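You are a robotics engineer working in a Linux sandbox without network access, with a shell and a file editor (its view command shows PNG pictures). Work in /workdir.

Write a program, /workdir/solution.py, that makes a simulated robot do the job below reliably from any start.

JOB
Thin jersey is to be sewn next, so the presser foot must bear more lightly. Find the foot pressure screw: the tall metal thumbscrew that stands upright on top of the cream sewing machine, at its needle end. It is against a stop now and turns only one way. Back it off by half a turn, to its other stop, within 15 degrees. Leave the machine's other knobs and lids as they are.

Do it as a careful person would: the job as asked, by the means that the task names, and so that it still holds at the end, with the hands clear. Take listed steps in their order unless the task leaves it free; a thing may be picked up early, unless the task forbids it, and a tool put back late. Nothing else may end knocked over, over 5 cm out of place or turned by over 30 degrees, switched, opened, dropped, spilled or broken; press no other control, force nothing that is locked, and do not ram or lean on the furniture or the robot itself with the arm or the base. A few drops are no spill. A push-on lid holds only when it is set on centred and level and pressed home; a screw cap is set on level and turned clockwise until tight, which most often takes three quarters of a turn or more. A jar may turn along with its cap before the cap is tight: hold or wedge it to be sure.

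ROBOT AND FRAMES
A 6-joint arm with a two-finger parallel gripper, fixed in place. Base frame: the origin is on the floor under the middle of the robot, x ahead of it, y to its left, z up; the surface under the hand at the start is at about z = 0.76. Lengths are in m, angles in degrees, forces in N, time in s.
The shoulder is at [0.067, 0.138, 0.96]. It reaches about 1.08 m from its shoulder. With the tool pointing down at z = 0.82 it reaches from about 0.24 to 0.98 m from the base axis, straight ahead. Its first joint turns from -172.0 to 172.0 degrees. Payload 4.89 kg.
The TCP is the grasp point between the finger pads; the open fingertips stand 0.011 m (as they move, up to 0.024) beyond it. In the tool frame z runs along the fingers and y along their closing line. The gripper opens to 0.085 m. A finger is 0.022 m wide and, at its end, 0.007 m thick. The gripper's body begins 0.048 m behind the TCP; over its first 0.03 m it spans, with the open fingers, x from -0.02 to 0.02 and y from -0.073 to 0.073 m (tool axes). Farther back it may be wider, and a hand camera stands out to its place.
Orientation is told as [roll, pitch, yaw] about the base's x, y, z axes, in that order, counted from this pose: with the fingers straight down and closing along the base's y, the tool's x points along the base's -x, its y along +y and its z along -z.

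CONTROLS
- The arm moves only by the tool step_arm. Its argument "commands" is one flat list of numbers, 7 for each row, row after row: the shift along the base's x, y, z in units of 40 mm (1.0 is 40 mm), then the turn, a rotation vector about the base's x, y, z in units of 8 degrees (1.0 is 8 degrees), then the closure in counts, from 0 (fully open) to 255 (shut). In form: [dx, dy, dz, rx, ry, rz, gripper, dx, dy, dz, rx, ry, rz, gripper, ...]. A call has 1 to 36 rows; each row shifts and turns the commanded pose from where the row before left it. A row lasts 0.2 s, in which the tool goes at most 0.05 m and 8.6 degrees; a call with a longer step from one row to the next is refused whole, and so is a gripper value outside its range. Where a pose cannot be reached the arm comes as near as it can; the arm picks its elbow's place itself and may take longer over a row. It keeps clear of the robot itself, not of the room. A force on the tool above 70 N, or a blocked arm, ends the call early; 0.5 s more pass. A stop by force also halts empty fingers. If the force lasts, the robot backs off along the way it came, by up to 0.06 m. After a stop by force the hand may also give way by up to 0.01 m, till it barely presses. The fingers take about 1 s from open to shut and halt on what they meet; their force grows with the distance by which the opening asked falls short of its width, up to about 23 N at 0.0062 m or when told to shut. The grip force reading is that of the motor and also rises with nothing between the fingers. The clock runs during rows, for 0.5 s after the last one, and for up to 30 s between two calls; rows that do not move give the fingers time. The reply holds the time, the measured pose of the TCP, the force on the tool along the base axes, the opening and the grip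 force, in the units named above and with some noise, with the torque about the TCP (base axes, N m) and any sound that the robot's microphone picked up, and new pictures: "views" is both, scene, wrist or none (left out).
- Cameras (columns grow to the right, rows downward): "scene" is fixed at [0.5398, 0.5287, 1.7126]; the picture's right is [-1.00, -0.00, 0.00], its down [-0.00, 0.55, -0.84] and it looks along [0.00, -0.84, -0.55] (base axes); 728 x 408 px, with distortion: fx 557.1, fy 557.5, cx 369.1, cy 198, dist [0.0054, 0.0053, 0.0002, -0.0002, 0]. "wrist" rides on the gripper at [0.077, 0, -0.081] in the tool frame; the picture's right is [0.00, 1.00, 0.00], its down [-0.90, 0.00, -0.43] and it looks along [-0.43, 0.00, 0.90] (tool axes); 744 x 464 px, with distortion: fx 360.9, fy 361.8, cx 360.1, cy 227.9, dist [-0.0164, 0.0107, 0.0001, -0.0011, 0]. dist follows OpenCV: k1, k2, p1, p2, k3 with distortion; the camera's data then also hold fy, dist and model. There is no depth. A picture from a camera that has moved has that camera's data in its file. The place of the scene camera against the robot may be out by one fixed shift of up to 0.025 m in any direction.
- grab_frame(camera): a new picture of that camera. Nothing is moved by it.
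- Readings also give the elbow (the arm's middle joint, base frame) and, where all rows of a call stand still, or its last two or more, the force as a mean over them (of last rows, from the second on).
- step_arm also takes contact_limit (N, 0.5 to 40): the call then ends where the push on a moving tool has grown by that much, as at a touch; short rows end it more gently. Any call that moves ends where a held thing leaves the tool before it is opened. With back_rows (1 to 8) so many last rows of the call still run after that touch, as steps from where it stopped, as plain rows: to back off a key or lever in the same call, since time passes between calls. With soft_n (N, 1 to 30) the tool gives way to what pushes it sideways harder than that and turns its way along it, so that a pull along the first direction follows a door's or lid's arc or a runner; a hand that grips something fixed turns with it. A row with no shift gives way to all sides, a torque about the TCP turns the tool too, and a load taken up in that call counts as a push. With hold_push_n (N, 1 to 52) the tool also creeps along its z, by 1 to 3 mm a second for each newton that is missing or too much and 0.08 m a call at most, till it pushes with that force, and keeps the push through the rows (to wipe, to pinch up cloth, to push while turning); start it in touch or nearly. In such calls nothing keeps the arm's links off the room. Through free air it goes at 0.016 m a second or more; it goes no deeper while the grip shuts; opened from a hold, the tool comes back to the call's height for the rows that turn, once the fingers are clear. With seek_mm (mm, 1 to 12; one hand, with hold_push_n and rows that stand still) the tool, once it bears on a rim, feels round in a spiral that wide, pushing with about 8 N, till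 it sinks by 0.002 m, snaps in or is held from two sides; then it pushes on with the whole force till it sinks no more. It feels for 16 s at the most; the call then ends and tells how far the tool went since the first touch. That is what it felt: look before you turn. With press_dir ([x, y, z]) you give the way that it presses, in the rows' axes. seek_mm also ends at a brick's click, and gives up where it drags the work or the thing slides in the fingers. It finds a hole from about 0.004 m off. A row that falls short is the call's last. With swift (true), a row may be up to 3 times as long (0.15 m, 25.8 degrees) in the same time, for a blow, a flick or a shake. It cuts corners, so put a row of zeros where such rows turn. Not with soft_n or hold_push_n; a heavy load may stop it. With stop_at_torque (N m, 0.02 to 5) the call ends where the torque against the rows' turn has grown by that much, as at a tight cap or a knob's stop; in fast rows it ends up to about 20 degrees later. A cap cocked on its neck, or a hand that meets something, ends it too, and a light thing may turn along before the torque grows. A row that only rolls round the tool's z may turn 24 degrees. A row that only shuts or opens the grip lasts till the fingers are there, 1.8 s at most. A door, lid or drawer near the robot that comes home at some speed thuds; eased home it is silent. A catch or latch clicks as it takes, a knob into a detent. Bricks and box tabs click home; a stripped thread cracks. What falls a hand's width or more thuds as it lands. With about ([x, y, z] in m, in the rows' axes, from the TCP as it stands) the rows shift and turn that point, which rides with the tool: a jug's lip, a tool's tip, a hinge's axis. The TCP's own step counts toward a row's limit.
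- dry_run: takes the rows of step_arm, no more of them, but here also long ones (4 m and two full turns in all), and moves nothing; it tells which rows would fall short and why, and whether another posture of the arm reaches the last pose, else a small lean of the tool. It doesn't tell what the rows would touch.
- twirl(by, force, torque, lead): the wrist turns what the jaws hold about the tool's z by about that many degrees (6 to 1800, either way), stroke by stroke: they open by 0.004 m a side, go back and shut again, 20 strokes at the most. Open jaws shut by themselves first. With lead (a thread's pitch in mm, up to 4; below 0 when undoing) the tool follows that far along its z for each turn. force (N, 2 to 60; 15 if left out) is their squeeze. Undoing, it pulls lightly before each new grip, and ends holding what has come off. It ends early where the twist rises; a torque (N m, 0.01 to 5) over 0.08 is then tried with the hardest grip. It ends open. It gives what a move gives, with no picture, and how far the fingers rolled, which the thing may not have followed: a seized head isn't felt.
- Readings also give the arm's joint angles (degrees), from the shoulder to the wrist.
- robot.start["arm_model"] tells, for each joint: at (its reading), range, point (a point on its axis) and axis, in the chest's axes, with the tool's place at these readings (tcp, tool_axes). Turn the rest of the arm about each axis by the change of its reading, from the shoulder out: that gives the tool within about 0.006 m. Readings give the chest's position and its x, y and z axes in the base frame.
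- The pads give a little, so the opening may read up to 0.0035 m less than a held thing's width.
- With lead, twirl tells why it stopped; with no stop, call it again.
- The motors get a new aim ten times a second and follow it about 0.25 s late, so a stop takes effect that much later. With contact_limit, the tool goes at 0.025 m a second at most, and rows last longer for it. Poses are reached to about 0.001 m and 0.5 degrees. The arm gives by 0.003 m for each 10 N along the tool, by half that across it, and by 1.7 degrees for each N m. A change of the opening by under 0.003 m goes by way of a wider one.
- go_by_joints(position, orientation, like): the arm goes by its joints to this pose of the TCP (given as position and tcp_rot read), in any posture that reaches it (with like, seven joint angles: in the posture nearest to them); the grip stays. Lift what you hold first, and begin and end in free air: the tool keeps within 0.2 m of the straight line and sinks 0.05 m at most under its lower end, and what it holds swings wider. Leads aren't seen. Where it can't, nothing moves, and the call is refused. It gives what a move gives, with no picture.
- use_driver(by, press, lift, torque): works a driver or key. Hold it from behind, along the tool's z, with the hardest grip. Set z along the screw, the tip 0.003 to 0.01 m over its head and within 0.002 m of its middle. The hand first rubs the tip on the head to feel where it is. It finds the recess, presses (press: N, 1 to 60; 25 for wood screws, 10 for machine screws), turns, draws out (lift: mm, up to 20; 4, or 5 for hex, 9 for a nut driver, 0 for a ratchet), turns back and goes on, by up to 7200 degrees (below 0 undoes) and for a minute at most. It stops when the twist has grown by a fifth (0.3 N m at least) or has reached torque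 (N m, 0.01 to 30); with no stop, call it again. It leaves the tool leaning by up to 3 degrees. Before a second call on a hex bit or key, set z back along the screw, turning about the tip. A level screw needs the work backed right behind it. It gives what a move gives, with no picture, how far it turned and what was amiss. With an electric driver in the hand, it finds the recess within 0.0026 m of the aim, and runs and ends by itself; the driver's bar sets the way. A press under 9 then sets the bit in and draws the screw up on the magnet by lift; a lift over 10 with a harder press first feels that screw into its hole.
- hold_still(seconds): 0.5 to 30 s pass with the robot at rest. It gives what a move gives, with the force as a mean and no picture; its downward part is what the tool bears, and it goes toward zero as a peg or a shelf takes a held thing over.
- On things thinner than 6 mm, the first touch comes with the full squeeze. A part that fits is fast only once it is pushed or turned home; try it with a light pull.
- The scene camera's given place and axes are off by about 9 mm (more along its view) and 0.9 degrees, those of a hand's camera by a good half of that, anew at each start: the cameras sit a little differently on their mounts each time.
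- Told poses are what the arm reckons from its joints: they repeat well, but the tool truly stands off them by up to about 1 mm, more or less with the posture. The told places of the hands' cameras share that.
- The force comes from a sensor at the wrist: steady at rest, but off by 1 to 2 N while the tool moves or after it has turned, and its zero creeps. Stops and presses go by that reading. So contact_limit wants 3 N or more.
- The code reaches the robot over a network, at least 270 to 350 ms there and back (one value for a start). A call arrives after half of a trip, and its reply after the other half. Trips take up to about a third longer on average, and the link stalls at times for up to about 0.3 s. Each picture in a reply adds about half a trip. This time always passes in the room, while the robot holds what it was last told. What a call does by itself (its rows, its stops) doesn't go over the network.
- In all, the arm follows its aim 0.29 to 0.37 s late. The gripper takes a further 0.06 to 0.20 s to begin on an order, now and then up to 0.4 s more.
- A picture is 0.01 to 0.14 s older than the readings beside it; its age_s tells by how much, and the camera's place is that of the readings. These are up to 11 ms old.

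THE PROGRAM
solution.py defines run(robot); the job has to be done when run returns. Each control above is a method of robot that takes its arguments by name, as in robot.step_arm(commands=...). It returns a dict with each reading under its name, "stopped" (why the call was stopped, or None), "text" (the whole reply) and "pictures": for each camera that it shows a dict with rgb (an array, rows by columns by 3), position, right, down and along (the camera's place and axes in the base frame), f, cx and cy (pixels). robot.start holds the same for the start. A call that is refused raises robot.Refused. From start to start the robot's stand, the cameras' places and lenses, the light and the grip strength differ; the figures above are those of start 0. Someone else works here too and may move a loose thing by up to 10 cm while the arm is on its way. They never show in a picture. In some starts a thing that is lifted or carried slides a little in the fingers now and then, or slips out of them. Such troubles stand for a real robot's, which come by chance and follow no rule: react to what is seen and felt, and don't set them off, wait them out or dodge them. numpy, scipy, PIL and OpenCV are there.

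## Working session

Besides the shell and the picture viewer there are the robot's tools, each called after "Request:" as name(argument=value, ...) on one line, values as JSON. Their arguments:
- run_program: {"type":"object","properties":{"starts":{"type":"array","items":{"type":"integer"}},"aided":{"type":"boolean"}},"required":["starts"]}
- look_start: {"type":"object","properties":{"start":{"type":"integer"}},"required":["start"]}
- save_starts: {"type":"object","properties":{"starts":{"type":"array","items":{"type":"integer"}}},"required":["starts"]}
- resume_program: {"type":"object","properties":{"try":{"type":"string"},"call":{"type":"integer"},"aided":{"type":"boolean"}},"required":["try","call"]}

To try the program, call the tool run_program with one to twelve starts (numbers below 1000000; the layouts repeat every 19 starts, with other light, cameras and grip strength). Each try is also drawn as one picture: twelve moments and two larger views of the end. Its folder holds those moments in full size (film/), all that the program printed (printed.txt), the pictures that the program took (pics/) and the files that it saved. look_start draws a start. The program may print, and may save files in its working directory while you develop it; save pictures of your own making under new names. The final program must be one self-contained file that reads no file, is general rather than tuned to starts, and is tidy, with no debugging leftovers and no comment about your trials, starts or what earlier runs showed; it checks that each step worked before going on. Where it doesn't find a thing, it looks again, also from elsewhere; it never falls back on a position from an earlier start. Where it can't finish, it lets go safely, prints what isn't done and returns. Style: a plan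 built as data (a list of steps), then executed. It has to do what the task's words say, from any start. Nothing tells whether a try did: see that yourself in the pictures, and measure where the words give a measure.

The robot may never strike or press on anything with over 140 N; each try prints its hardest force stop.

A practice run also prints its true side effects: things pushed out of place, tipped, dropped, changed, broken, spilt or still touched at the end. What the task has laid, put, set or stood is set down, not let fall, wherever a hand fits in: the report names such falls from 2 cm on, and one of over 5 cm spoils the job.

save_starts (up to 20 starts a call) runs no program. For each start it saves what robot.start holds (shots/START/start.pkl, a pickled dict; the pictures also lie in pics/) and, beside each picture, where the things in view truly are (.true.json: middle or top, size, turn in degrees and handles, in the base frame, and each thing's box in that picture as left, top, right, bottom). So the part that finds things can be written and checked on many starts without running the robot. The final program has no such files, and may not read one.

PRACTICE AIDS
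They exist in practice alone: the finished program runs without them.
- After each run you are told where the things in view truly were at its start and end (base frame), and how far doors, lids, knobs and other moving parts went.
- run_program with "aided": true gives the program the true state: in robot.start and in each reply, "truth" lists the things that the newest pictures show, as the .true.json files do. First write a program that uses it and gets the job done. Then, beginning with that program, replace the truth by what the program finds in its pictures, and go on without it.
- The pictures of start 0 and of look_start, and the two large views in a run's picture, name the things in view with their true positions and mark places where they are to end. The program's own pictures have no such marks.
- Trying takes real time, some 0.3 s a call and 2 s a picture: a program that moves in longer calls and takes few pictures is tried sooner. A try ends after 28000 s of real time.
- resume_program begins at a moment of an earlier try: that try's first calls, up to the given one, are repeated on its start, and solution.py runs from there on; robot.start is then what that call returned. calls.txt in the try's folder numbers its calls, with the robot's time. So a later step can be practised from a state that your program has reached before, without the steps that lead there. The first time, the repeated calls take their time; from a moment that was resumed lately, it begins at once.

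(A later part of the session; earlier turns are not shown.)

```bash
cd /workdir && cat main.py
```

```text
"""Back off the sewing machine's foot pressure screw by half a turn, to its other stop.

The wrist camera finds the machine by stereo and the screw by its outline; light touches
then place the screw exactly. A brown guard ends right beside the screw's head, so the head
is held at the very edge of the pads and turned in short strokes on the side that is free.

Lengths are in m and angles in degrees. The machine's own axes are x toward its back,
y toward its needle end and z up; its heading is the direction of that x.
"""
import cv2
import numpy as np
from scipy import ndimage
from scipy.optimize import least_squares
from scipy.spatial.transform import Rotation

TABLE_Z = 0.76
UP = np.array([0.0, 0.0, 1.0])

# The hand, in the base's axes with the fingers straight down.
SHIFT_UNIT, TURN_UNIT, MOST_ROWS = 0.04, 8.0, 36
OPEN, WIDE, LOOSE, SHUT = 0, 200, 215, 255
TIP_LENGTH = 0.024
PAD_HALF_WIDTH = 0.011
CAMERA_PLACE = np.array([-0.077, 0.0, 0.081])
CLEAR_SIGHT = np.array([0.33, 0.0, -0.944])  # a line of sight that passes the fingers
TOUCH_FORCE = 4.0
BUMP_FORCE = 8.0

# The screw's head (radius, height) and the guard's end, from the head's top in the machine's axes.
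HEAD_RADIUS = 0.0043
HEAD_PROFILE = [(0.002, 0.0), (0.0041, -0.0024), (HEAD_RADIUS, -0.009)]
GUARD_CORNERS = np.array([[-0.030, 0.0003, 0.0045], [-0.004, -0.0011, -0.0025],
                          [-0.004, -0.0153, -0.0025], [-0.030, -0.0135, 0.0045]])

# Looking: places (y) to survey the table from, shifts for stereo, close views (yaw, tilt).
SURVEY_X, SURVEY_Z, SURVEY_TILT = 0.44, 1.35, 30
SURVEY_PLACES = [0.0, -0.15, 0.15, -0.3]
STEREO_SHIFTS = [(0, -0.04, 0), (0.02, 0, 0.03), (0, 0.04, 0), (0, 0, 0)]
CLOSE_VIEWS = [(20, 28), (0, 30), (-30, 30), (-60, 28), (-90, 30), (-90, 8), (-55, 0), (-25, 12)]
CLOSE_RANGE = 0.19
LEAST_HEAD_MATCH, LEAST_GUARD_MATCH = 0.13, 0.25

# Turning: the hand clears the guard within half a stroke of FREE_YAW.
FREE_YAW, STROKE, TRAVEL = 32.0, 34.0, 180.0
GRIP_OFFSET = PAD_HALF_WIDTH - 0.0028
GRIP_DEPTH = 0.0075
HOVER = 0.008
STOP_TORQUE = 0.025


class Failed(Exception):
    """A step did not work."""


def attitude(yaw, tilt=0.0):
    """The hand turned by yaw about the vertical, its fingers leaning forward by tilt."""
    return Rotation.from_euler("yz", [-tilt, yaw], degrees=True)


# ---------------------------------------------------------------- seeing

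class View:
    """An undistorted picture of the wrist camera, with its lens and pose."""

    def __init__(self, picture):
        self.lens = np.array([[picture["f"], 0, picture["cx"]],
                              [0, picture.get("fy", picture["f"]), picture["cy"]],
                              [0, 0, 1.0]])
        self.size = picture["rgb"].shape[1::-1]
        distortion = np.array(picture.get("dist", np.zeros(5)), float)
        maps = cv2.initUndistortRectifyMap(self.lens, distortion, None, self.lens, self.size,
                                           cv2.CV_32FC1)
        self.rgb = cv2.remap(np.ascontiguousarray(picture["rgb"], np.uint8), *maps,
                             cv2.INTER_CUBIC, borderMode=cv2.BORDER_REPLICATE)
        self.grey = cv2.cvtColor(self.rgb, cv2.COLOR_RGB2GRAY)
        axes = np.array([picture["right"], picture["down"], picture["along"]], float).T
        self.told_origin = self.origin = np.array(picture["position"], float)
        self.told_axes = self.axes = Rotation.from_matrix(axes).as_matrix()

    def remount(self, error):
        """Corrects the told pose by the mount's error: a turn and a shift in the camera's axes."""
        self.axes = self.told_axes @ Rotation.from_rotvec(error[:3]).as_matrix()
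        self.origin = self.told_origin + self.told_axes @ error[3:]

    def project(self, points):
        scaled = (points - self.origin) @ (self.axes @ self.lens.T)
        return scaled[..., :2] / scaled[..., 2:]

    def rays(self, pixels):
        return np.c_[pixels, np.ones(len(pixels))] @ (self.axes @ np.linalg.inv(self.lens)).T


def point_cloud(views, near=0.25, far=1.3):
    """Places and colours of what the last view shows, by a plane sweep against the others."""
    def mean(image):
        return cv2.blur(image, (7, 7))

    *others, main = views
    *images, a = [cv2.GaussianBlur(view.grey.astype(np.float32), (0, 0), 0.7) for view in views]
    mean_a = mean(a)
    spread_a = mean(a * a) - mean_a ** 2 + 2
    best, depth = np.full_like(a, -1), np.full_like(a, far)
    for nearness in np.linspace(1 / far, 1 / near, 96):
        score = 0
        for view, image in zip(others, images):
            plane = main.axes + np.outer(main.origin - view.origin, [0, 0, nearness])
            warp = view.lens @ view.axes.T @ plane @ np.linalg.inv(main.lens)
            b = cv2.warpPerspective(image, warp, main.size,
                                    flags=cv2.INTER_LINEAR | cv2.WARP_INVERSE_MAP)
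            mean_b = mean(b)
            spread_b = mean(b * b) - mean_b ** 2 + 2
            score = score + (mean(a * b) - mean_a * mean_b) / np.sqrt(spread_a * spread_b)
        score = cv2.blur(score, (3, 3)) / len(others)
        depth[score > best] = 1 / nearness
        best = np.maximum(best, score)
    smooth = ndimage.maximum_filter(depth, 5) - ndimage.minimum_filter(depth, 5) < 0.06 * depth
    rows, columns = np.nonzero((best > 0.6) & smooth & (depth > 1.02 * near) & (depth < 0.98 * far))
    points = main.origin + main.rays(np.c_[columns, rows]) * depth[rows, columns, None]
    return points, cv2.blur(main.rgb, (3, 3))[rows, columns].astype(float)


def pale_bodies(points, colours):
    """The mostly pale, free-standing things that rise well over the table, largest first."""
    high = points[:, 2] > TABLE_Z + 0.17
    if not high.any():
        return []
    pale = (colours.min(1) > 0.6 * colours.max(1)) & (colours.mean(1) > 0.8 * np.median(colours))
    points, pale = points[high], pale[high]
    cells = tuple(((points[:, :2] - points[:, :2].min(0)) / 0.01).astype(int).T)
    count = np.zeros([index.max() + 1 for index in cells])
    np.add.at(count, cells, 1)
    labels = ndimage.label(count >= 8, np.ones((3, 3)))[0][cells]
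    sizes = np.bincount(labels)
    return [points[labels == label] for label in np.argsort(-sizes)
            if label and sizes[label] > 2000 and pale[labels == label].mean() > 0.4]


def find_needle_end(views):
    """The crest of the machine's needle end, which is its taller one, and its heading."""
    for body in pale_bodies(*point_cloud(views)):
        across, along = np.linalg.eigh(np.cov(body[:, :2].T))[1].T
        width = np.ptp(np.percentile(body[:, :2] @ across, [0.5, 99.5]))
        station = body[:, :2] @ along
        first, last = np.percentile(station, [0.5, 99.5])
        ends = [body[station < first + 0.07], body[station > last - 0.07]]
        tops = [np.percentile(end[:, 2], 97) for end in ends]
        if not (0.3 < last - first < 0.65 and 0.06 < width < 0.25
                and min(tops) + 0.02 < max(tops) < TABLE_Z + 0.42):
            continue
        along = along * np.sign(tops[1] - tops[0])
        back = np.array([along[1], -along[0]])
        end = ends[np.argmax(tops)]
        crest = end[end[:, 2] > max(tops) - 0.015, :2]
        place = along * np.median(crest @ along) + back * np.percentile(crest @ back, 85)
        return np.append(place, max(tops)), np.degrees(np.arctan2(back[1], back[0]))
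    raise Failed("no sewing machine is in view")


def calibrate(views):
    """Corrects the camera's mount so that the rays to features seen in two views meet."""
    sift = cv2.SIFT_create(nfeatures=1500, contrastThreshold=0.015, enable_precise_upscale=True)
    features = [(view, *sift.detectAndCompute(view.grey, None)) for view in views]
    features = [(view, cv2.KeyPoint_convert(spots), codes)
                for view, spots, codes in features if len(spots) > 1]
    pairs = []
    for i, (one, pixels_one, codes_one) in enumerate(features):
        for two, pixels_two, codes_two in features[:i]:
            matches = [best for best, rival in cv2.BFMatcher().knnMatch(codes_one, codes_two, k=2)
                       if best.distance < 0.7 * rival.distance]
            a = pixels_one[[match.queryIdx for match in matches]]
            b = pixels_two[[match.trainIdx for match in matches]]
            in_room = np.linalg.norm(a - b, axis=1) > 4  # the fingers keep their pixels
            pairs.append((one, a[in_room], two, b[in_room]))
    if sum(len(pair[1]) for pair in pairs) < 200:
        raise Failed("the pictures have too little in common")

    likely = np.array([0.01] * 3 + [0.005] * 3)

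    def misses(error):
        for view in views:
            view.remount(error)
        result = [0.3 * error / likely]
        for one, a, two, b in pairs:
            base, rays_a, rays_b = two.origin - one.origin, one.rays(a), two.rays(b)
            normal_a, normal_b = np.cross(base, rays_a), np.cross(base, rays_b)
            result.append(one.lens[0, 0] * (normal_a * rays_b).sum(1)
                          / np.sqrt((normal_a ** 2 + normal_b ** 2).sum(1)))
        return np.concatenate(result)

    error = np.zeros(6)
    for tolerance in (5, 1.5, 0.5):
        error = least_squares(misses, error, loss="cauchy", f_scale=tolerance, x_scale=likely).x
    for view in views:
        view.remount(error)


def screw_shapes(top, heading):
    """The head and the guard's end as convex shapes: corners, and which lie on a cut end."""
    angles = np.linspace(0, 2 * np.pi, 20, endpoint=False)
    head = np.array([[r * np.cos(a), r * np.sin(a), z] for r, z in HEAD_PROFILE for a in angles])
    return [(top + head, head[:, 2] == head[:, 2].min()),
            (top + attitude(heading).apply(GUARD_CORNERS), [True, False, False, True])]


def outline(view, corners, cut):
    """Points along a convex shape's outline, and its outward normals there in the picture."""
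    pixels = view.project(corners)
    hull = cv2.convexHull(pixels.astype(np.float32), returnPoints=False)[:, 0]
    points, normals = [], []
    for i, j in zip(hull, np.roll(hull, -1)):
        if not (cut[i] and cut[j]):
            side = corners[j] - corners[i]
            count = max(1, round(np.linalg.norm(side) / 0.0015))
            du, dv = (pixels[j] - pixels[i]) / np.linalg.norm(pixels[j] - pixels[i])
            points += [corners[i] + side * (k + 0.5) / count for k in range(count)]
            normals += [(dv, -du)] * count
    return np.array(points), np.array(normals)


def edge_field(view, blur):
    """For each pixel the way toward the brighter side, of length near 1 on a clear edge."""
    brightness = np.sqrt(view.rgb[..., :2].mean(2) / (view.grey.mean() + 1))
    slope = blur * np.dstack(np.gradient(cv2.GaussianBlur(brightness, (0, 0), blur))[::-1])
    return (slope / (np.linalg.norm(slope, axis=2, keepdims=True) + 0.1)).astype(np.float32)


def outline_match(views, fields, shape, shifts):
    """For each shift of a shape, how clearly it stands out dark in all the views."""
    total = 0
    for view, field in zip(views, fields):
        points, normals = outline(view, *shape)
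        pixels = view.project(shifts[:, None] + points).astype(np.float32)
        total = total + (cv2.remap(field, pixels, None, cv2.INTER_CUBIC) * normals).sum(2).mean(1)
    return total / len(views)


def find_screw(views, top, heading):
    """The top of the screw and the machine's heading, sought from coarse to fine round a guess."""
    stages = [(2.0, 0.0024, 15, [0]),  # blur in px, step, steps each way, turns
              (1.0, 0.0008, 14, [0]),
              (0.8, 0.0003, 5, range(-8, 9))]
    for blur, step, count, turns in stages:
        fields = [edge_field(view, blur) for view in views]
        shifts = step * (np.indices([2 * count + 1] * 3).reshape(3, -1).T - count)
        scores = np.array([[outline_match(views, fields, shape, shifts)
                            for shape in screw_shapes(top, heading + turn)] for turn in turns])
        i, j = np.unravel_index(scores.sum(1).argmax(), (len(turns), len(shifts)))
        print("stage", scores[i, :, j].round(2), scores.sum(1)[i][np.linalg.norm(shifts - shifts[j], axis=1) > 5 * step].max().round(2), 1e3 * shifts[j], turns[i])  # DBG
        top, heading = top + shifts[j], heading + turns[i]
    head_match, guard_match = scores[i, :, j]
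    if head_match < LEAST_HEAD_MATCH or guard_match < LEAST_GUARD_MATCH:
        raise Failed("the screw does not show at the machine's needle end")
    return top, heading


# ---------------------------------------------------------------- moving

class Hand:
    """Moves the gripper and keeps its newest readings."""

    def __init__(self, robot):
        self.robot, self.reading, self.grip = robot, robot.start, OPEN

    @property
    def position(self):
        return np.array(self.reading["position"], float)

    @property
    def rotation(self):
        return Rotation.from_euler("xyz", self.reading["tcp_rot"], degrees=True)

    @property
    def gap(self):
        return self.reading["finger_gap"]

    def step(self, rows, shift=(0, 0, 0), turn=(0, 0, 0), rest=1, **options):
        """Makes a shift and a turn in even rows, then rests; tells whether it was stopped."""
        row = [*np.divide(shift, rows * SHIFT_UNIT), *np.divide(turn, rows * TURN_UNIT), self.grip]
        commands = [float(number) for number in row * rows + [0, 0, 0, 0, 0, 0, self.grip] * rest]
        self.reading = self.robot.step_arm(commands=commands, **options)
        return bool(self.reading["stopped"])

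    def set_grip(self, grip):
        self.grip = grip
        self.step(1)

    def move(self, position, rotation, pace=0.03, **options):
        """Goes straight to a pose, by at most pace a row."""
        shift = position - self.position
        turn = (rotation * self.rotation.inv()).as_rotvec(degrees=True)
        rows = int(max(np.linalg.norm(shift) / pace, np.linalg.norm(turn) / 7)) + 1
        if self.step(min(rows, MOST_ROWS - 1), shift, turn, **options):
            raise Failed("the hand met something on its way")
        if np.linalg.norm(position - self.position) > 0.004:
            raise Failed("the hand did not reach its place")

    def creep(self, position, rotation):
        """Goes slowly to a pose close to the machine, and stops at a bump."""
        self.move(position, rotation, pace=0.003, contact_limit=BUMP_FORCE)

    def touch(self, shift):
        """Feels its way along a shift; gives the TCP's place at the touch."""
        rows = min(int(np.linalg.norm(shift) / 0.0005) + 1, MOST_ROWS)
        if not self.step(rows, shift, rest=0, contact_limit=TOUCH_FORCE):
            raise Failed("the fingers did not meet the screw where it was seen")
        print("touch", self.position, self.reading["contact_force"])  # DBG
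        return self.position

    def look(self, position, rotation):
        self.move(position, rotation, views="wrist")
        return View(self.reading["pictures"]["wrist"])

    def twist(self, point, samples=5):
        """The mean torque on the resting hand about the vertical through a point."""
        torques = []
        for _ in range(samples):
            self.reading = self.robot.hold_still(seconds=0.5)
            lever = np.cross(self.position - point, self.reading["contact_force"])
            torques.append(self.reading["wrist_torque"][2] + lever[2])
        print("   tq", np.round(torques, 3), self.reading["contact_force"], self.gap)  # DBG
        return np.mean(torques)


# ---------------------------------------------------------------- the job

class Job:
    """The steps of the job, and what they have learnt of the screw."""

    def __init__(self, robot):
        self.hand = Hand(robot)
        self.top = self.heading = None

    def pose(self, out, height, swing=0.0):
        """The hand out from the screw on its free side, the fingertips at a height over its top."""
        rotation = attitude(self.heading + FREE_YAW + swing)
        return self.top + rotation.apply([out, 0, height + TIP_LENGTH]), rotation

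    def free_axes(self):
        """The level ways out from the screw and along the fingers' closing line."""
        return attitude(self.heading + FREE_YAW).apply(np.eye(3)[:2])

    def correct(self, way, felt):
        """Takes the screw's place along one way from a felt point."""
        error = (felt - self.top) @ way
        print("correct", round(1e3 * error, 2))  # DBG
        if abs(error) > 0.005:
            raise Failed("what the fingers met is not where the screw was seen")
        self.top = self.top + error * way

    def look_from(self, y):
        hand, level = self.hand, attitude(0)
        x_now, y_now, _ = hand.position
        hand.move(np.array([SURVEY_X, y_now, max(SURVEY_Z, hand.position[2])]), level)
        survey = [hand.look(np.add([SURVEY_X, y, SURVEY_Z], shift), attitude(0, SURVEY_TILT))
                  for shift in STEREO_SHIFTS]
        crest, heading = find_needle_end(survey)
        close = []
        for yaw, tilt in CLOSE_VIEWS:
            rotation = attitude(heading + yaw, tilt)
            place = crest - rotation.apply(CLOSE_RANGE * CLEAR_SIGHT + CAMERA_PLACE)
            close.append(hand.look(place, rotation))
        calibrate(survey + close)
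        self.top, self.heading = find_screw(close, crest, heading)
        print("seen", crest.round(4), round(heading, 1), self.top.round(4), round(self.heading, 1))  # DBG

    def see_screw(self):
        self.look_from(0)

    def feel_top(self):
        self.hand.set_grip(SHUT)
        self.hand.move(*self.pose(GRIP_OFFSET, 0.045))
        self.hand.creep(*self.pose(GRIP_OFFSET, HOVER))
        self.correct(UP, self.hand.touch(-(HOVER + 0.006) * UP) - TIP_LENGTH * UP)
        self.hand.move(*self.pose(GRIP_OFFSET, HOVER))

    def feel_side(self):
        out, _ = self.free_axes()
        touching = PAD_HALF_WIDTH + HEAD_RADIUS
        self.hand.move(*self.pose(touching + 0.006, HOVER))
        self.hand.creep(*self.pose(touching + 0.006, -GRIP_DEPTH))
        self.correct(out, self.hand.touch(-0.012 * out) - touching * out)
        self.hand.move(*self.pose(touching + 0.006, HOVER), pace=0.005)

    def straddle(self):
        _, across = self.free_axes()
        self.hand.set_grip(WIDE)
        self.hand.move(*self.pose(GRIP_OFFSET, HOVER))
        self.hand.creep(*self.pose(GRIP_OFFSET, -GRIP_DEPTH))
        gap = self.hand.gap
        left = self.hand.touch(0.011 * across)
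        self.hand.move(left - 0.004 * across, self.hand.rotation)
        right = self.hand.touch(-0.011 * across)
        width = gap - (left - right) @ across
        print("width", round(1e3 * width, 1))  # DBG
        if abs(width - 2 * HEAD_RADIUS) > 0.004:
            raise Failed("what stands between the fingers is not the screw's head")
        self.correct(across, (left + right) / 2)
        self.hand.move(*self.pose(GRIP_OFFSET, -GRIP_DEPTH))
        self.hand.set_grip(LOOSE)
        print("felt", self.top.round(4))  # DBG

    def stroke(self, way):
        """Grips the head, turns it by a stroke and lets go; tells whether a stop held it."""
        hand = self.hand
        hand.move(*self.pose(GRIP_OFFSET, -GRIP_DEPTH, -way * STROKE / 2), contact_limit=BUMP_FORCE)
        hand.set_grip(SHUT)
        if abs(hand.gap - 2 * HEAD_RADIUS) > 0.0035:
            raise Failed("the fingers did not close on the screw's head")
        stopped = hand.step(7, turn=way * STROKE * UP, about=(self.top - hand.position).tolist(),
                            contact_limit=2 * BUMP_FORCE)
        if stopped or hand.gap < HEAD_RADIUS:
            raise Failed("the hand did not get through its stroke with the screw")
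        held = hand.twist(self.top)
        hand.set_grip(LOOSE)
        drag = way * (hand.twist(self.top) - held)
        print("stroke", way, round(drag, 3), hand.reading["tcp_rot"])  # DBG
        return drag > STOP_TORQUE

    def turn(self):
        for way in [1] + [-1] * 7:
            self.stroke(way)

    def withdraw(self):
        self.hand.step(4, 0.02 * UP, rest=0)
        self.hand.step(4, 0.08 * UP)


def run(robot):
    job = Job(robot)
    plan = [("finding the screw", job.see_screw),
            ("feeling the top of its head", job.feel_top),
            ("feeling the side of its head", job.feel_side),
            ("centring the fingers on its head", job.straddle),
            ("turning it to its other stop", job.turn),
            ("taking the hand clear", job.withdraw)]
    for name, step in plan:
        try:
            step()
        except (Failed, robot.Refused) as reason:
            print(f"Not done: {name}: {reason}.")
            return
```

```bash
cd /workdir && cat solution.py; ls; ls runs
```

```text
"""Back off the sewing machine's foot pressure screw by half a turn, to its other stop.

The wrist camera finds the machine by stereo and the screw by its outline; light touches
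then place the screw exactly. A brown guard ends right beside the screw's head, so the head
is held at the very edge of the pads and turned in short strokes on the side that is free.

Lengths are in m and angles in degrees. The machine's own axes are x toward its back,
y toward its needle end and z up; its heading is the direction of that x.
"""
import cv2
import numpy as np
from scipy import ndimage
from scipy.optimize import least_squares
from scipy.spatial.transform import Rotation

TABLE_Z = 0.76
UP = np.array([0.0, 0.0, 1.0])

# The hand, in the base's axes with the fingers straight down.
SHIFT_UNIT, TURN_UNIT, MOST_ROWS = 0.04, 8.0, 36
OPEN, WIDE, LOOSE, SHUT = 0, 200, 215, 255
TIP_LENGTH = 0.024
PAD_HALF_WIDTH = 0.011
CAMERA_PLACE = np.array([-0.077, 0.0, 0.081])
CLEAR_SIGHT = np.array([0.33, 0.0, -0.944])  # a line of sight that passes the fingers
TOUCH_FORCE = 4.0
BUMP_FORCE = 8.0

# The screw's head (radius, height) and the guard's end, from the head's top in the machine's axes.
HEAD_RADIUS = 0.0043
HEAD_PROFILE = [(0.002, 0.0), (0.0041, -0.0024), (HEAD_RADIUS, -0.009)]
GUARD_CORNERS = np.array([[-0.030, 0.0003, 0.0045], [-0.004, -0.0011, -0.0025],
                          [-0.004, -0.0153, -0.0025], [-0.030, -0.0135, 0.0045]])

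# Looking: places (y) to survey the table from, shifts for stereo, close views (yaw, tilt).
SURVEY_X, SURVEY_Z, SURVEY_TILT = 0.44, 1.35, 30
SURVEY_PLACES = [0.0, -0.15, 0.15, -0.3]
STEREO_SHIFTS = [(0, -0.04, 0), (0.02, 0, 0.03), (0, 0.04, 0), (0, 0, 0)]
CLOSE_VIEWS = [(20, 28), (0, 30), (-30, 30), (-60, 28), (-90, 30), (-90, 8), (-55, 0), (-25, 12)]
CLOSE_RANGE = 0.19
LEAST_HEAD_MATCH, LEAST_GUARD_MATCH = 0.13, 0.25

# Turning: the hand clears the guard within half a stroke of FREE_YAW.
FREE_YAW, STROKE, TRAVEL = 32.0, 34.0, 180.0
GRIP_OFFSET = PAD_HALF_WIDTH - 0.0028
GRIP_DEPTH = 0.0075
HOVER = 0.008
STOP_TORQUE = 0.025


class Failed(Exception):
    """A step did not work."""


def attitude(yaw, tilt=0.0):
    """The hand turned by yaw about the vertical, its fingers leaning forward by tilt."""
    return Rotation.from_euler("yz", [-tilt, yaw], degrees=True)


# ---------------------------------------------------------------- seeing

class View:
    """An undistorted picture of the wrist camera, with its lens and pose."""

    def __init__(self, picture):
        self.lens = np.array([[picture["f"], 0, picture["cx"]],
                              [0, picture.get("fy", picture["f"]), picture["cy"]],
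                              [0, 0, 1.0]])
        self.size = picture["rgb"].shape[1::-1]
        distortion = np.array(picture.get("dist", np.zeros(5)), float)
        maps = cv2.initUndistortRectifyMap(self.lens, distortion, None, self.lens, self.size,
                                           cv2.CV_32FC1)
        self.rgb = cv2.remap(np.ascontiguousarray(picture["rgb"], np.uint8), *maps,
                             cv2.INTER_CUBIC, borderMode=cv2.BORDER_REPLICATE)
        self.grey = cv2.cvtColor(self.rgb, cv2.COLOR_RGB2GRAY)
        axes = np.array([picture["right"], picture["down"], picture["along"]], float).T
        self.told_origin = self.origin = np.array(picture["position"], float)
        self.told_axes = self.axes = Rotation.from_matrix(axes).as_matrix()

    def remount(self, error):
        """Corrects the told pose by the mount's error: a turn and a shift in the camera's axes."""
        self.axes = self.told_axes @ Rotation.from_rotvec(error[:3]).as_matrix()
        self.origin = self.told_origin + self.told_axes @ error[3:]

    def project(self, points):
        scaled = (points - self.origin) @ (self.axes @ self.lens.T)
        return scaled[..., :2] / scaled[..., 2:]

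    def rays(self, pixels):
        return np.c_[pixels, np.ones(len(pixels))] @ (self.axes @ np.linalg.inv(self.lens)).T


def point_cloud(views, near=0.25, far=1.3):
    """Places and colours of what the last view shows, by a plane sweep against the others."""
    def mean(image):
        return cv2.blur(image, (7, 7))

    *others, main = views
    *images, a = [cv2.GaussianBlur(view.grey.astype(np.float32), (0, 0), 0.7) for view in views]
    mean_a = mean(a)
    spread_a = mean(a * a) - mean_a ** 2 + 2
    best, depth = np.full_like(a, -1), np.full_like(a, far)
    for nearness in np.linspace(1 / far, 1 / near, 96):
        score = 0
        for view, image in zip(others, images):
            plane = main.axes + np.outer(main.origin - view.origin, [0, 0, nearness])
            warp = view.lens @ view.axes.T @ plane @ np.linalg.inv(main.lens)
            b = cv2.warpPerspective(image, warp, main.size,
                                    flags=cv2.INTER_LINEAR | cv2.WARP_INVERSE_MAP)
            mean_b = mean(b)
            spread_b = mean(b * b) - mean_b ** 2 + 2
            score = score + (mean(a * b) - mean_a * mean_b) / np.sqrt(spread_a * spread_b)
        score = cv2.blur(score, (3, 3)) / len(others)
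        depth[score > best] = 1 / nearness
        best = np.maximum(best, score)
    smooth = ndimage.maximum_filter(depth, 5) - ndimage.minimum_filter(depth, 5) < 0.06 * depth
    rows, columns = np.nonzero((best > 0.6) & smooth & (depth > 1.02 * near) & (depth < 0.98 * far))
    points = main.origin + main.rays(np.c_[columns, rows]) * depth[rows, columns, None]
    return points, cv2.blur(main.rgb, (3, 3))[rows, columns].astype(float)


def pale_bodies(points, colours):
    """The mostly pale, free-standing things that rise well over the table, largest first."""
    high = points[:, 2] > TABLE_Z + 0.17
    if not high.any():
        return []
    pale = (colours.min(1) > 0.6 * colours.max(1)) & (colours.mean(1) > 0.8 * np.median(colours))
    points, pale = points[high], pale[high]
    cells = tuple(((points[:, :2] - points[:, :2].min(0)) / 0.01).astype(int).T)
    count = np.zeros([index.max() + 1 for index in cells])
    np.add.at(count, cells, 1)
    labels = ndimage.label(count >= 8, np.ones((3, 3)))[0][cells]
    sizes = np.bincount(labels)
    return [points[labels == label] for label in np.argsort(-sizes)
            if label and sizes[label] > 2000 and pale[labels == label].mean() > 0.4]


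def find_needle_end(views):
    """The crest of the machine's needle end, which is its taller one, and its heading."""
    for body in pale_bodies(*point_cloud(views)):
        across, along = np.linalg.eigh(np.cov(body[:, :2].T))[1].T
        width = np.ptp(np.percentile(body[:, :2] @ across, [0.5, 99.5]))
        station = body[:, :2] @ along
        first, last = np.percentile(station, [0.5, 99.5])
        ends = [body[station < first + 0.07], body[station > last - 0.07]]
        tops = [np.percentile(end[:, 2], 97) for end in ends]
        if not (0.3 < last - first < 0.65 and 0.06 < width < 0.25
                and min(tops) + 0.02 < max(tops) < TABLE_Z + 0.42):
            continue
        along = along * np.sign(tops[1] - tops[0])
        back = np.array([along[1], -along[0]])
        end = ends[np.argmax(tops)]
        crest = end[end[:, 2] > max(tops) - 0.015, :2]
        place = along * np.median(crest @ along) + back * np.percentile(crest @ back, 85)
        return np.append(place, max(tops)), np.degrees(np.arctan2(back[1], back[0]))
    raise Failed("no sewing machine is in view")


def calibrate(views):
    """Corrects the camera's mount so that the rays to features seen in two views meet."""
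    sift = cv2.SIFT_create(nfeatures=1500, contrastThreshold=0.015, enable_precise_upscale=True)
    features = [(view, *sift.detectAndCompute(view.grey, None)) for view in views]
    features = [(view, cv2.KeyPoint_convert(spots), codes)
                for view, spots, codes in features if len(spots) > 1]
    pairs = []
    for i, (one, pixels_one, codes_one) in enumerate(features):
        for two, pixels_two, codes_two in features[:i]:
            matches = [best for best, rival in cv2.BFMatcher().knnMatch(codes_one, codes_two, k=2)
                       if best.distance < 0.7 * rival.distance]
            a = pixels_one[[match.queryIdx for match in matches]]
            b = pixels_two[[match.trainIdx for match in matches]]
            in_room = np.linalg.norm(a - b, axis=1) > 4  # the fingers keep their pixels
            pairs.append((one, a[in_room], two, b[in_room]))
    if sum(len(pair[1]) for pair in pairs) < 200:
        raise Failed("the pictures have too little in common")

    likely = np.array([0.01] * 3 + [0.005] * 3)

    def misses(error):
        for view in views:
            view.remount(error)
        result = [0.3 * error / likely]
        for one, a, two, b in pairs:
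            base, rays_a, rays_b = two.origin - one.origin, one.rays(a), two.rays(b)
            normal_a, normal_b = np.cross(base, rays_a), np.cross(base, rays_b)
            result.append(one.lens[0, 0] * (normal_a * rays_b).sum(1)
                          / np.sqrt((normal_a ** 2 + normal_b ** 2).sum(1)))
        return np.concatenate(result)

    error = np.zeros(6)
    for tolerance in (5, 1.5, 0.5):
        error = least_squares(misses, error, loss="cauchy", f_scale=tolerance, x_scale=likely).x
    for view in views:
        view.remount(error)


def screw_shapes(top, heading):
    """The head and the guard's end as convex shapes: corners, and which lie on a cut end."""
    angles = np.linspace(0, 2 * np.pi, 20, endpoint=False)
    head = np.array([[r * np.cos(a), r * np.sin(a), z] for r, z in HEAD_PROFILE for a in angles])
    return [(top + head, head[:, 2] == head[:, 2].min()),
            (top + attitude(heading).apply(GUARD_CORNERS), [True, False, False, True])]


def outline(view, corners, cut):
    """Points along a convex shape's outline, and its outward normals there in the picture."""
    pixels = view.project(corners)
    hull = cv2.convexHull(pixels.astype(np.float32), returnPoints=False)[:, 0]
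    points, normals = [], []
    for i, j in zip(hull, np.roll(hull, -1)):
        if not (cut[i] and cut[j]):
            side = corners[j] - corners[i]
            count = max(1, round(np.linalg.norm(side) / 0.0015))
            du, dv = (pixels[j] - pixels[i]) / np.linalg.norm(pixels[j] - pixels[i])
            points += [corners[i] + side * (k + 0.5) / count for k in range(count)]
            normals += [(dv, -du)] * count
    return np.array(points), np.array(normals)


def edge_field(view, blur):
    """For each pixel the way toward the brighter side, of length near 1 on a clear edge."""
    brightness = np.sqrt(view.rgb[..., :2].mean(2) / (view.grey.mean() + 1))
    slope = blur * np.dstack(np.gradient(cv2.GaussianBlur(brightness, (0, 0), blur))[::-1])
    return (slope / (np.linalg.norm(slope, axis=2, keepdims=True) + 0.1)).astype(np.float32)


def outline_match(views, fields, shape, shifts):
    """For each shift of a shape, how clearly it stands out dark in all the views."""
    total = 0
    for view, field in zip(views, fields):
        points, normals = outline(view, *shape)
        pixels = view.project(shifts[:, None] + points).astype(np.float32)
        total = total + (cv2.remap(field, pixels, None, cv2.INTER_CUBIC) * normals).sum(2).mean(1)
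    return total / len(views)


def find_screw(views, top, heading):
    """The top of the screw and the machine's heading, sought from coarse to fine round a guess."""
    stages = [(2.0, 0.0024, 15, [0]),  # blur in px, step, steps each way, turns
              (1.0, 0.0008, 14, [0]),
              (0.8, 0.0003, 5, range(-8, 9))]
    for blur, step, count, turns in stages:
        fields = [edge_field(view, blur) for view in views]
        shifts = step * (np.indices([2 * count + 1] * 3).reshape(3, -1).T - count)
        scores = np.array([[outline_match(views, fields, shape, shifts)
                            for shape in screw_shapes(top, heading + turn)] for turn in turns])
        i, j = np.unravel_index(scores.sum(1).argmax(), (len(turns), len(shifts)))
        print("stage", scores[i, :, j].round(2), scores.sum(1)[i][np.linalg.norm(shifts - shifts[j], axis=1) > 5 * step].max().round(2), 1e3 * shifts[j], turns[i])  # DBG
        top, heading = top + shifts[j], heading + turns[i]
    head_match, guard_match = scores[i, :, j]
    if head_match < LEAST_HEAD_MATCH or guard_match < LEAST_GUARD_MATCH:
        raise Failed("the screw does not show at the machine's needle end")
    return top, heading


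# ---------------------------------------------------------------- moving

class Hand:
    """Moves the gripper and keeps its newest readings."""

    def __init__(self, robot):
        self.robot, self.reading, self.grip = robot, robot.start, OPEN

    @property
    def position(self):
        return np.array(self.reading["position"], float)

    @property
    def rotation(self):
        return Rotation.from_euler("xyz", self.reading["tcp_rot"], degrees=True)

    @property
    def gap(self):
        return self.reading["finger_gap"]

    def step(self, rows, shift=(0, 0, 0), turn=(0, 0, 0), rest=1, **options):
        """Makes a shift and a turn in even rows, then rests; tells whether it was stopped."""
        row = [*np.divide(shift, rows * SHIFT_UNIT), *np.divide(turn, rows * TURN_UNIT), self.grip]
        commands = [float(number) for number in row * rows + [0, 0, 0, 0, 0, 0, self.grip] * rest]
        self.reading = self.robot.step_arm(commands=commands, **options)
        return bool(self.reading["stopped"])

    def set_grip(self, grip):
        self.grip = grip
        self.step(1)

    def move(self, position, rotation, pace=0.03, **options):
        """Goes straight to a pose, by at most pace a row."""
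        shift = position - self.position
        turn = (rotation * self.rotation.inv()).as_rotvec(degrees=True)
        rows = int(max(np.linalg.norm(shift) / pace, np.linalg.norm(turn) / 7)) + 1
        if self.step(min(rows, MOST_ROWS - 1), shift, turn, **options):
            raise Failed("the hand met something on its way")
        if np.linalg.norm(position - self.position) > 0.004:
            raise Failed("the hand did not reach its place")

    def creep(self, position, rotation):
        """Goes slowly to a pose close to the machine, and stops at a bump."""
        self.move(position, rotation, pace=0.003, contact_limit=BUMP_FORCE)

    def touch(self, shift):
        """Feels its way along a shift; gives the TCP's place at the touch."""
        rows = min(int(np.linalg.norm(shift) / 0.0005) + 1, MOST_ROWS)
        if not self.step(rows, shift, rest=0, contact_limit=TOUCH_FORCE):
            raise Failed("the fingers did not meet the screw where it was seen")
        print("touch", self.position, self.reading["contact_force"])  # DBG
        return self.position

    def look(self, position, rotation):
        self.move(position, rotation, views="wrist")
        return View(self.reading["pictures"]["wrist"])

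    def twist(self, point, samples=5):
        """The mean torque on the resting hand about the vertical through a point."""
        torques = []
        for _ in range(samples):
            self.reading = self.robot.hold_still(seconds=0.5)
            lever = np.cross(self.position - point, self.reading["contact_force"])
            torques.append(self.reading["wrist_torque"][2] + lever[2])
        print("   tq", np.round(torques, 3), self.reading["contact_force"], self.gap)  # DBG
        return np.mean(torques)


# ---------------------------------------------------------------- the job

class Job:
    """The steps of the job, and what they have learnt of the screw."""

    def __init__(self, robot):
        self.hand = Hand(robot)
        self.top = self.heading = None

    def pose(self, out, height, swing=0.0):
        """The hand out from the screw on its free side, the fingertips at a height over its top."""
        rotation = attitude(self.heading + FREE_YAW + swing)
        return self.top + rotation.apply([out, 0, height + TIP_LENGTH]), rotation

    def free_axes(self):
        """The level ways out from the screw and along the fingers' closing line."""
        return attitude(self.heading + FREE_YAW).apply(np.eye(3)[:2])

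    def correct(self, way, felt):
        """Takes the screw's place along one way from a felt point."""
        error = (felt - self.top) @ way
        print("correct", round(1e3 * error, 2))  # DBG
        if abs(error) > 0.005:
            raise Failed("what the fingers met is not where the screw was seen")
        self.top = self.top + error * way

    def look_from(self, y):
        hand, level = self.hand, attitude(0)
        x_now, y_now, _ = hand.position
        hand.move(np.array([SURVEY_X, y_now, max(SURVEY_Z, hand.position[2])]), level)
        survey = [hand.look(np.add([SURVEY_X, y, SURVEY_Z], shift), attitude(0, SURVEY_TILT))
                  for shift in STEREO_SHIFTS]
        crest, heading = find_needle_end(survey)
        close = []
        for yaw, tilt in CLOSE_VIEWS:
            rotation = attitude(heading + yaw, tilt)
            place = crest - rotation.apply(CLOSE_RANGE * CLEAR_SIGHT + CAMERA_PLACE)
            close.append(hand.look(place, rotation))
        calibrate(survey + close)
        self.top, self.heading = find_screw(close, crest, heading)
        print("seen", crest.round(4), round(heading, 1), self.top.round(4), round(self.heading, 1))  # DBG

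    def see_screw(self):
        self.look_from(0)

    def feel_top(self):
        self.hand.set_grip(SHUT)
        self.hand.move(*self.pose(GRIP_OFFSET, 0.045))
        self.hand.creep(*self.pose(GRIP_OFFSET, HOVER))
        self.correct(UP, self.hand.touch(-(HOVER + 0.006) * UP) - TIP_LENGTH * UP)
        self.hand.move(*self.pose(GRIP_OFFSET, HOVER))

    def feel_side(self):
        out, _ = self.free_axes()
        touching = PAD_HALF_WIDTH + HEAD_RADIUS
        self.hand.move(*self.pose(touching + 0.006, HOVER))
        self.hand.creep(*self.pose(touching + 0.006, -GRIP_DEPTH))
        self.correct(out, self.hand.touch(-0.012 * out) - touching * out)
        self.hand.move(*self.pose(touching + 0.006, HOVER), pace=0.005)

    def straddle(self):
        _, across = self.free_axes()
        self.hand.set_grip(WIDE)
        self.hand.move(*self.pose(GRIP_OFFSET, HOVER))
        self.hand.creep(*self.pose(GRIP_OFFSET, -GRIP_DEPTH))
        gap = self.hand.gap
        left = self.hand.touch(0.011 * across)
        self.hand.move(left - 0.004 * across, self.hand.rotation)
        right = self.hand.touch(-0.011 * across)
        width = gap - (left - right) @ across
        print("width", round(1e3 * width, 1))  # DBG
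        if abs(width - 2 * HEAD_RADIUS) > 0.004:
            raise Failed("what stands between the fingers is not the screw's head")
        self.correct(across, (left + right) / 2)
        self.hand.move(*self.pose(GRIP_OFFSET, -GRIP_DEPTH))
        self.hand.set_grip(LOOSE)
        print("felt", self.top.round(4))  # DBG

    def stroke(self, way):
        """Grips the head, turns it by a stroke and lets go; tells whether a stop held it."""
        hand = self.hand
        hand.move(*self.pose(GRIP_OFFSET, -GRIP_DEPTH, -way * STROKE / 2), contact_limit=BUMP_FORCE)
        hand.set_grip(SHUT)
        if abs(hand.gap - 2 * HEAD_RADIUS) > 0.0035:
            raise Failed("the fingers did not close on the screw's head")
        stopped = hand.step(7, turn=way * STROKE * UP, about=(self.top - hand.position).tolist(),
                            contact_limit=2 * BUMP_FORCE)
        if stopped or hand.gap < HEAD_RADIUS:
            raise Failed("the hand did not get through its stroke with the screw")
        held = hand.twist(self.top)
        hand.set_grip(LOOSE)
        drag = way * (hand.twist(self.top) - held)
        print("stroke", way, round(drag, 3), hand.reading["tcp_rot"])  # DBG
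        return drag > STOP_TORQUE

    def turn(self):
        for way in [1] + [-1] * 7:
            self.stroke(way)

    def withdraw(self):
        self.hand.step(4, 0.02 * UP, rest=0)
        self.hand.step(4, 0.08 * UP)



def run(robot):
    j=Job(robot); h=j.hand; h.grip=LOOSE
    j.heading=h.reading['tcp_rot'][2]-FREE_YAW
    j.top=np.zeros(3); j.top=h.position-j.pose(GRIP_OFFSET,-GRIP_DEPTH)[0]
    now=lambda:[t for t in h.reading['truth'] if t['name']=='foot pressure knob'][0]['now']
    for way,lim,rows in [(1,0.08,12)]+[(-1,0.06,12)]*3+[(-1,0.08,12)]*3+[(-1,0.08,12),(-1,0.12,12),(-1,0.16,12),(-1,0.22,12),(-1,0.3,12),(-1,0.16,6),(-1,0.22,6)]:
        h.move(*j.pose(GRIP_OFFSET,-GRIP_DEPTH,-way*STROKE/2),contact_limit=BUMP_FORCE)
        h.set_grip(SHUT); y0=h.reading['tcp_rot'][2]; t0=h.reading['wrist_torque'][2]
        h.step(rows,turn=way*STROKE*UP,rest=0,about=(j.top-h.position).tolist(),stop_at_torque=lim)
        print(way,lim,rows,round(h.reading['tcp_rot'][2]-y0,1),t0,h.reading['wrist_torque'][2],h.reading['contact_force'],now(),(h.reading['stopped'] or '')[:70])
        h.set_grip(LOOSE)
D.pkl
M.pkl
ba.py
ba2.py
cal0.pkl
cal0b.pkl
head.py
m.py
main.py
per.py
pics
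runs
shots
solution.py
start0
t1.py
t2.py
t3.py
t4.py
util.py
v.py
view
002_start0
003_start0
004_start0
005_start0
006_start0
007_start0
007_start1
007_start13
007_start16
007_start18
007_start3
007_start4
007_start5
007_start8
007_start9
008_start3
009_start0
009_start3
009_start9
010_start9
```

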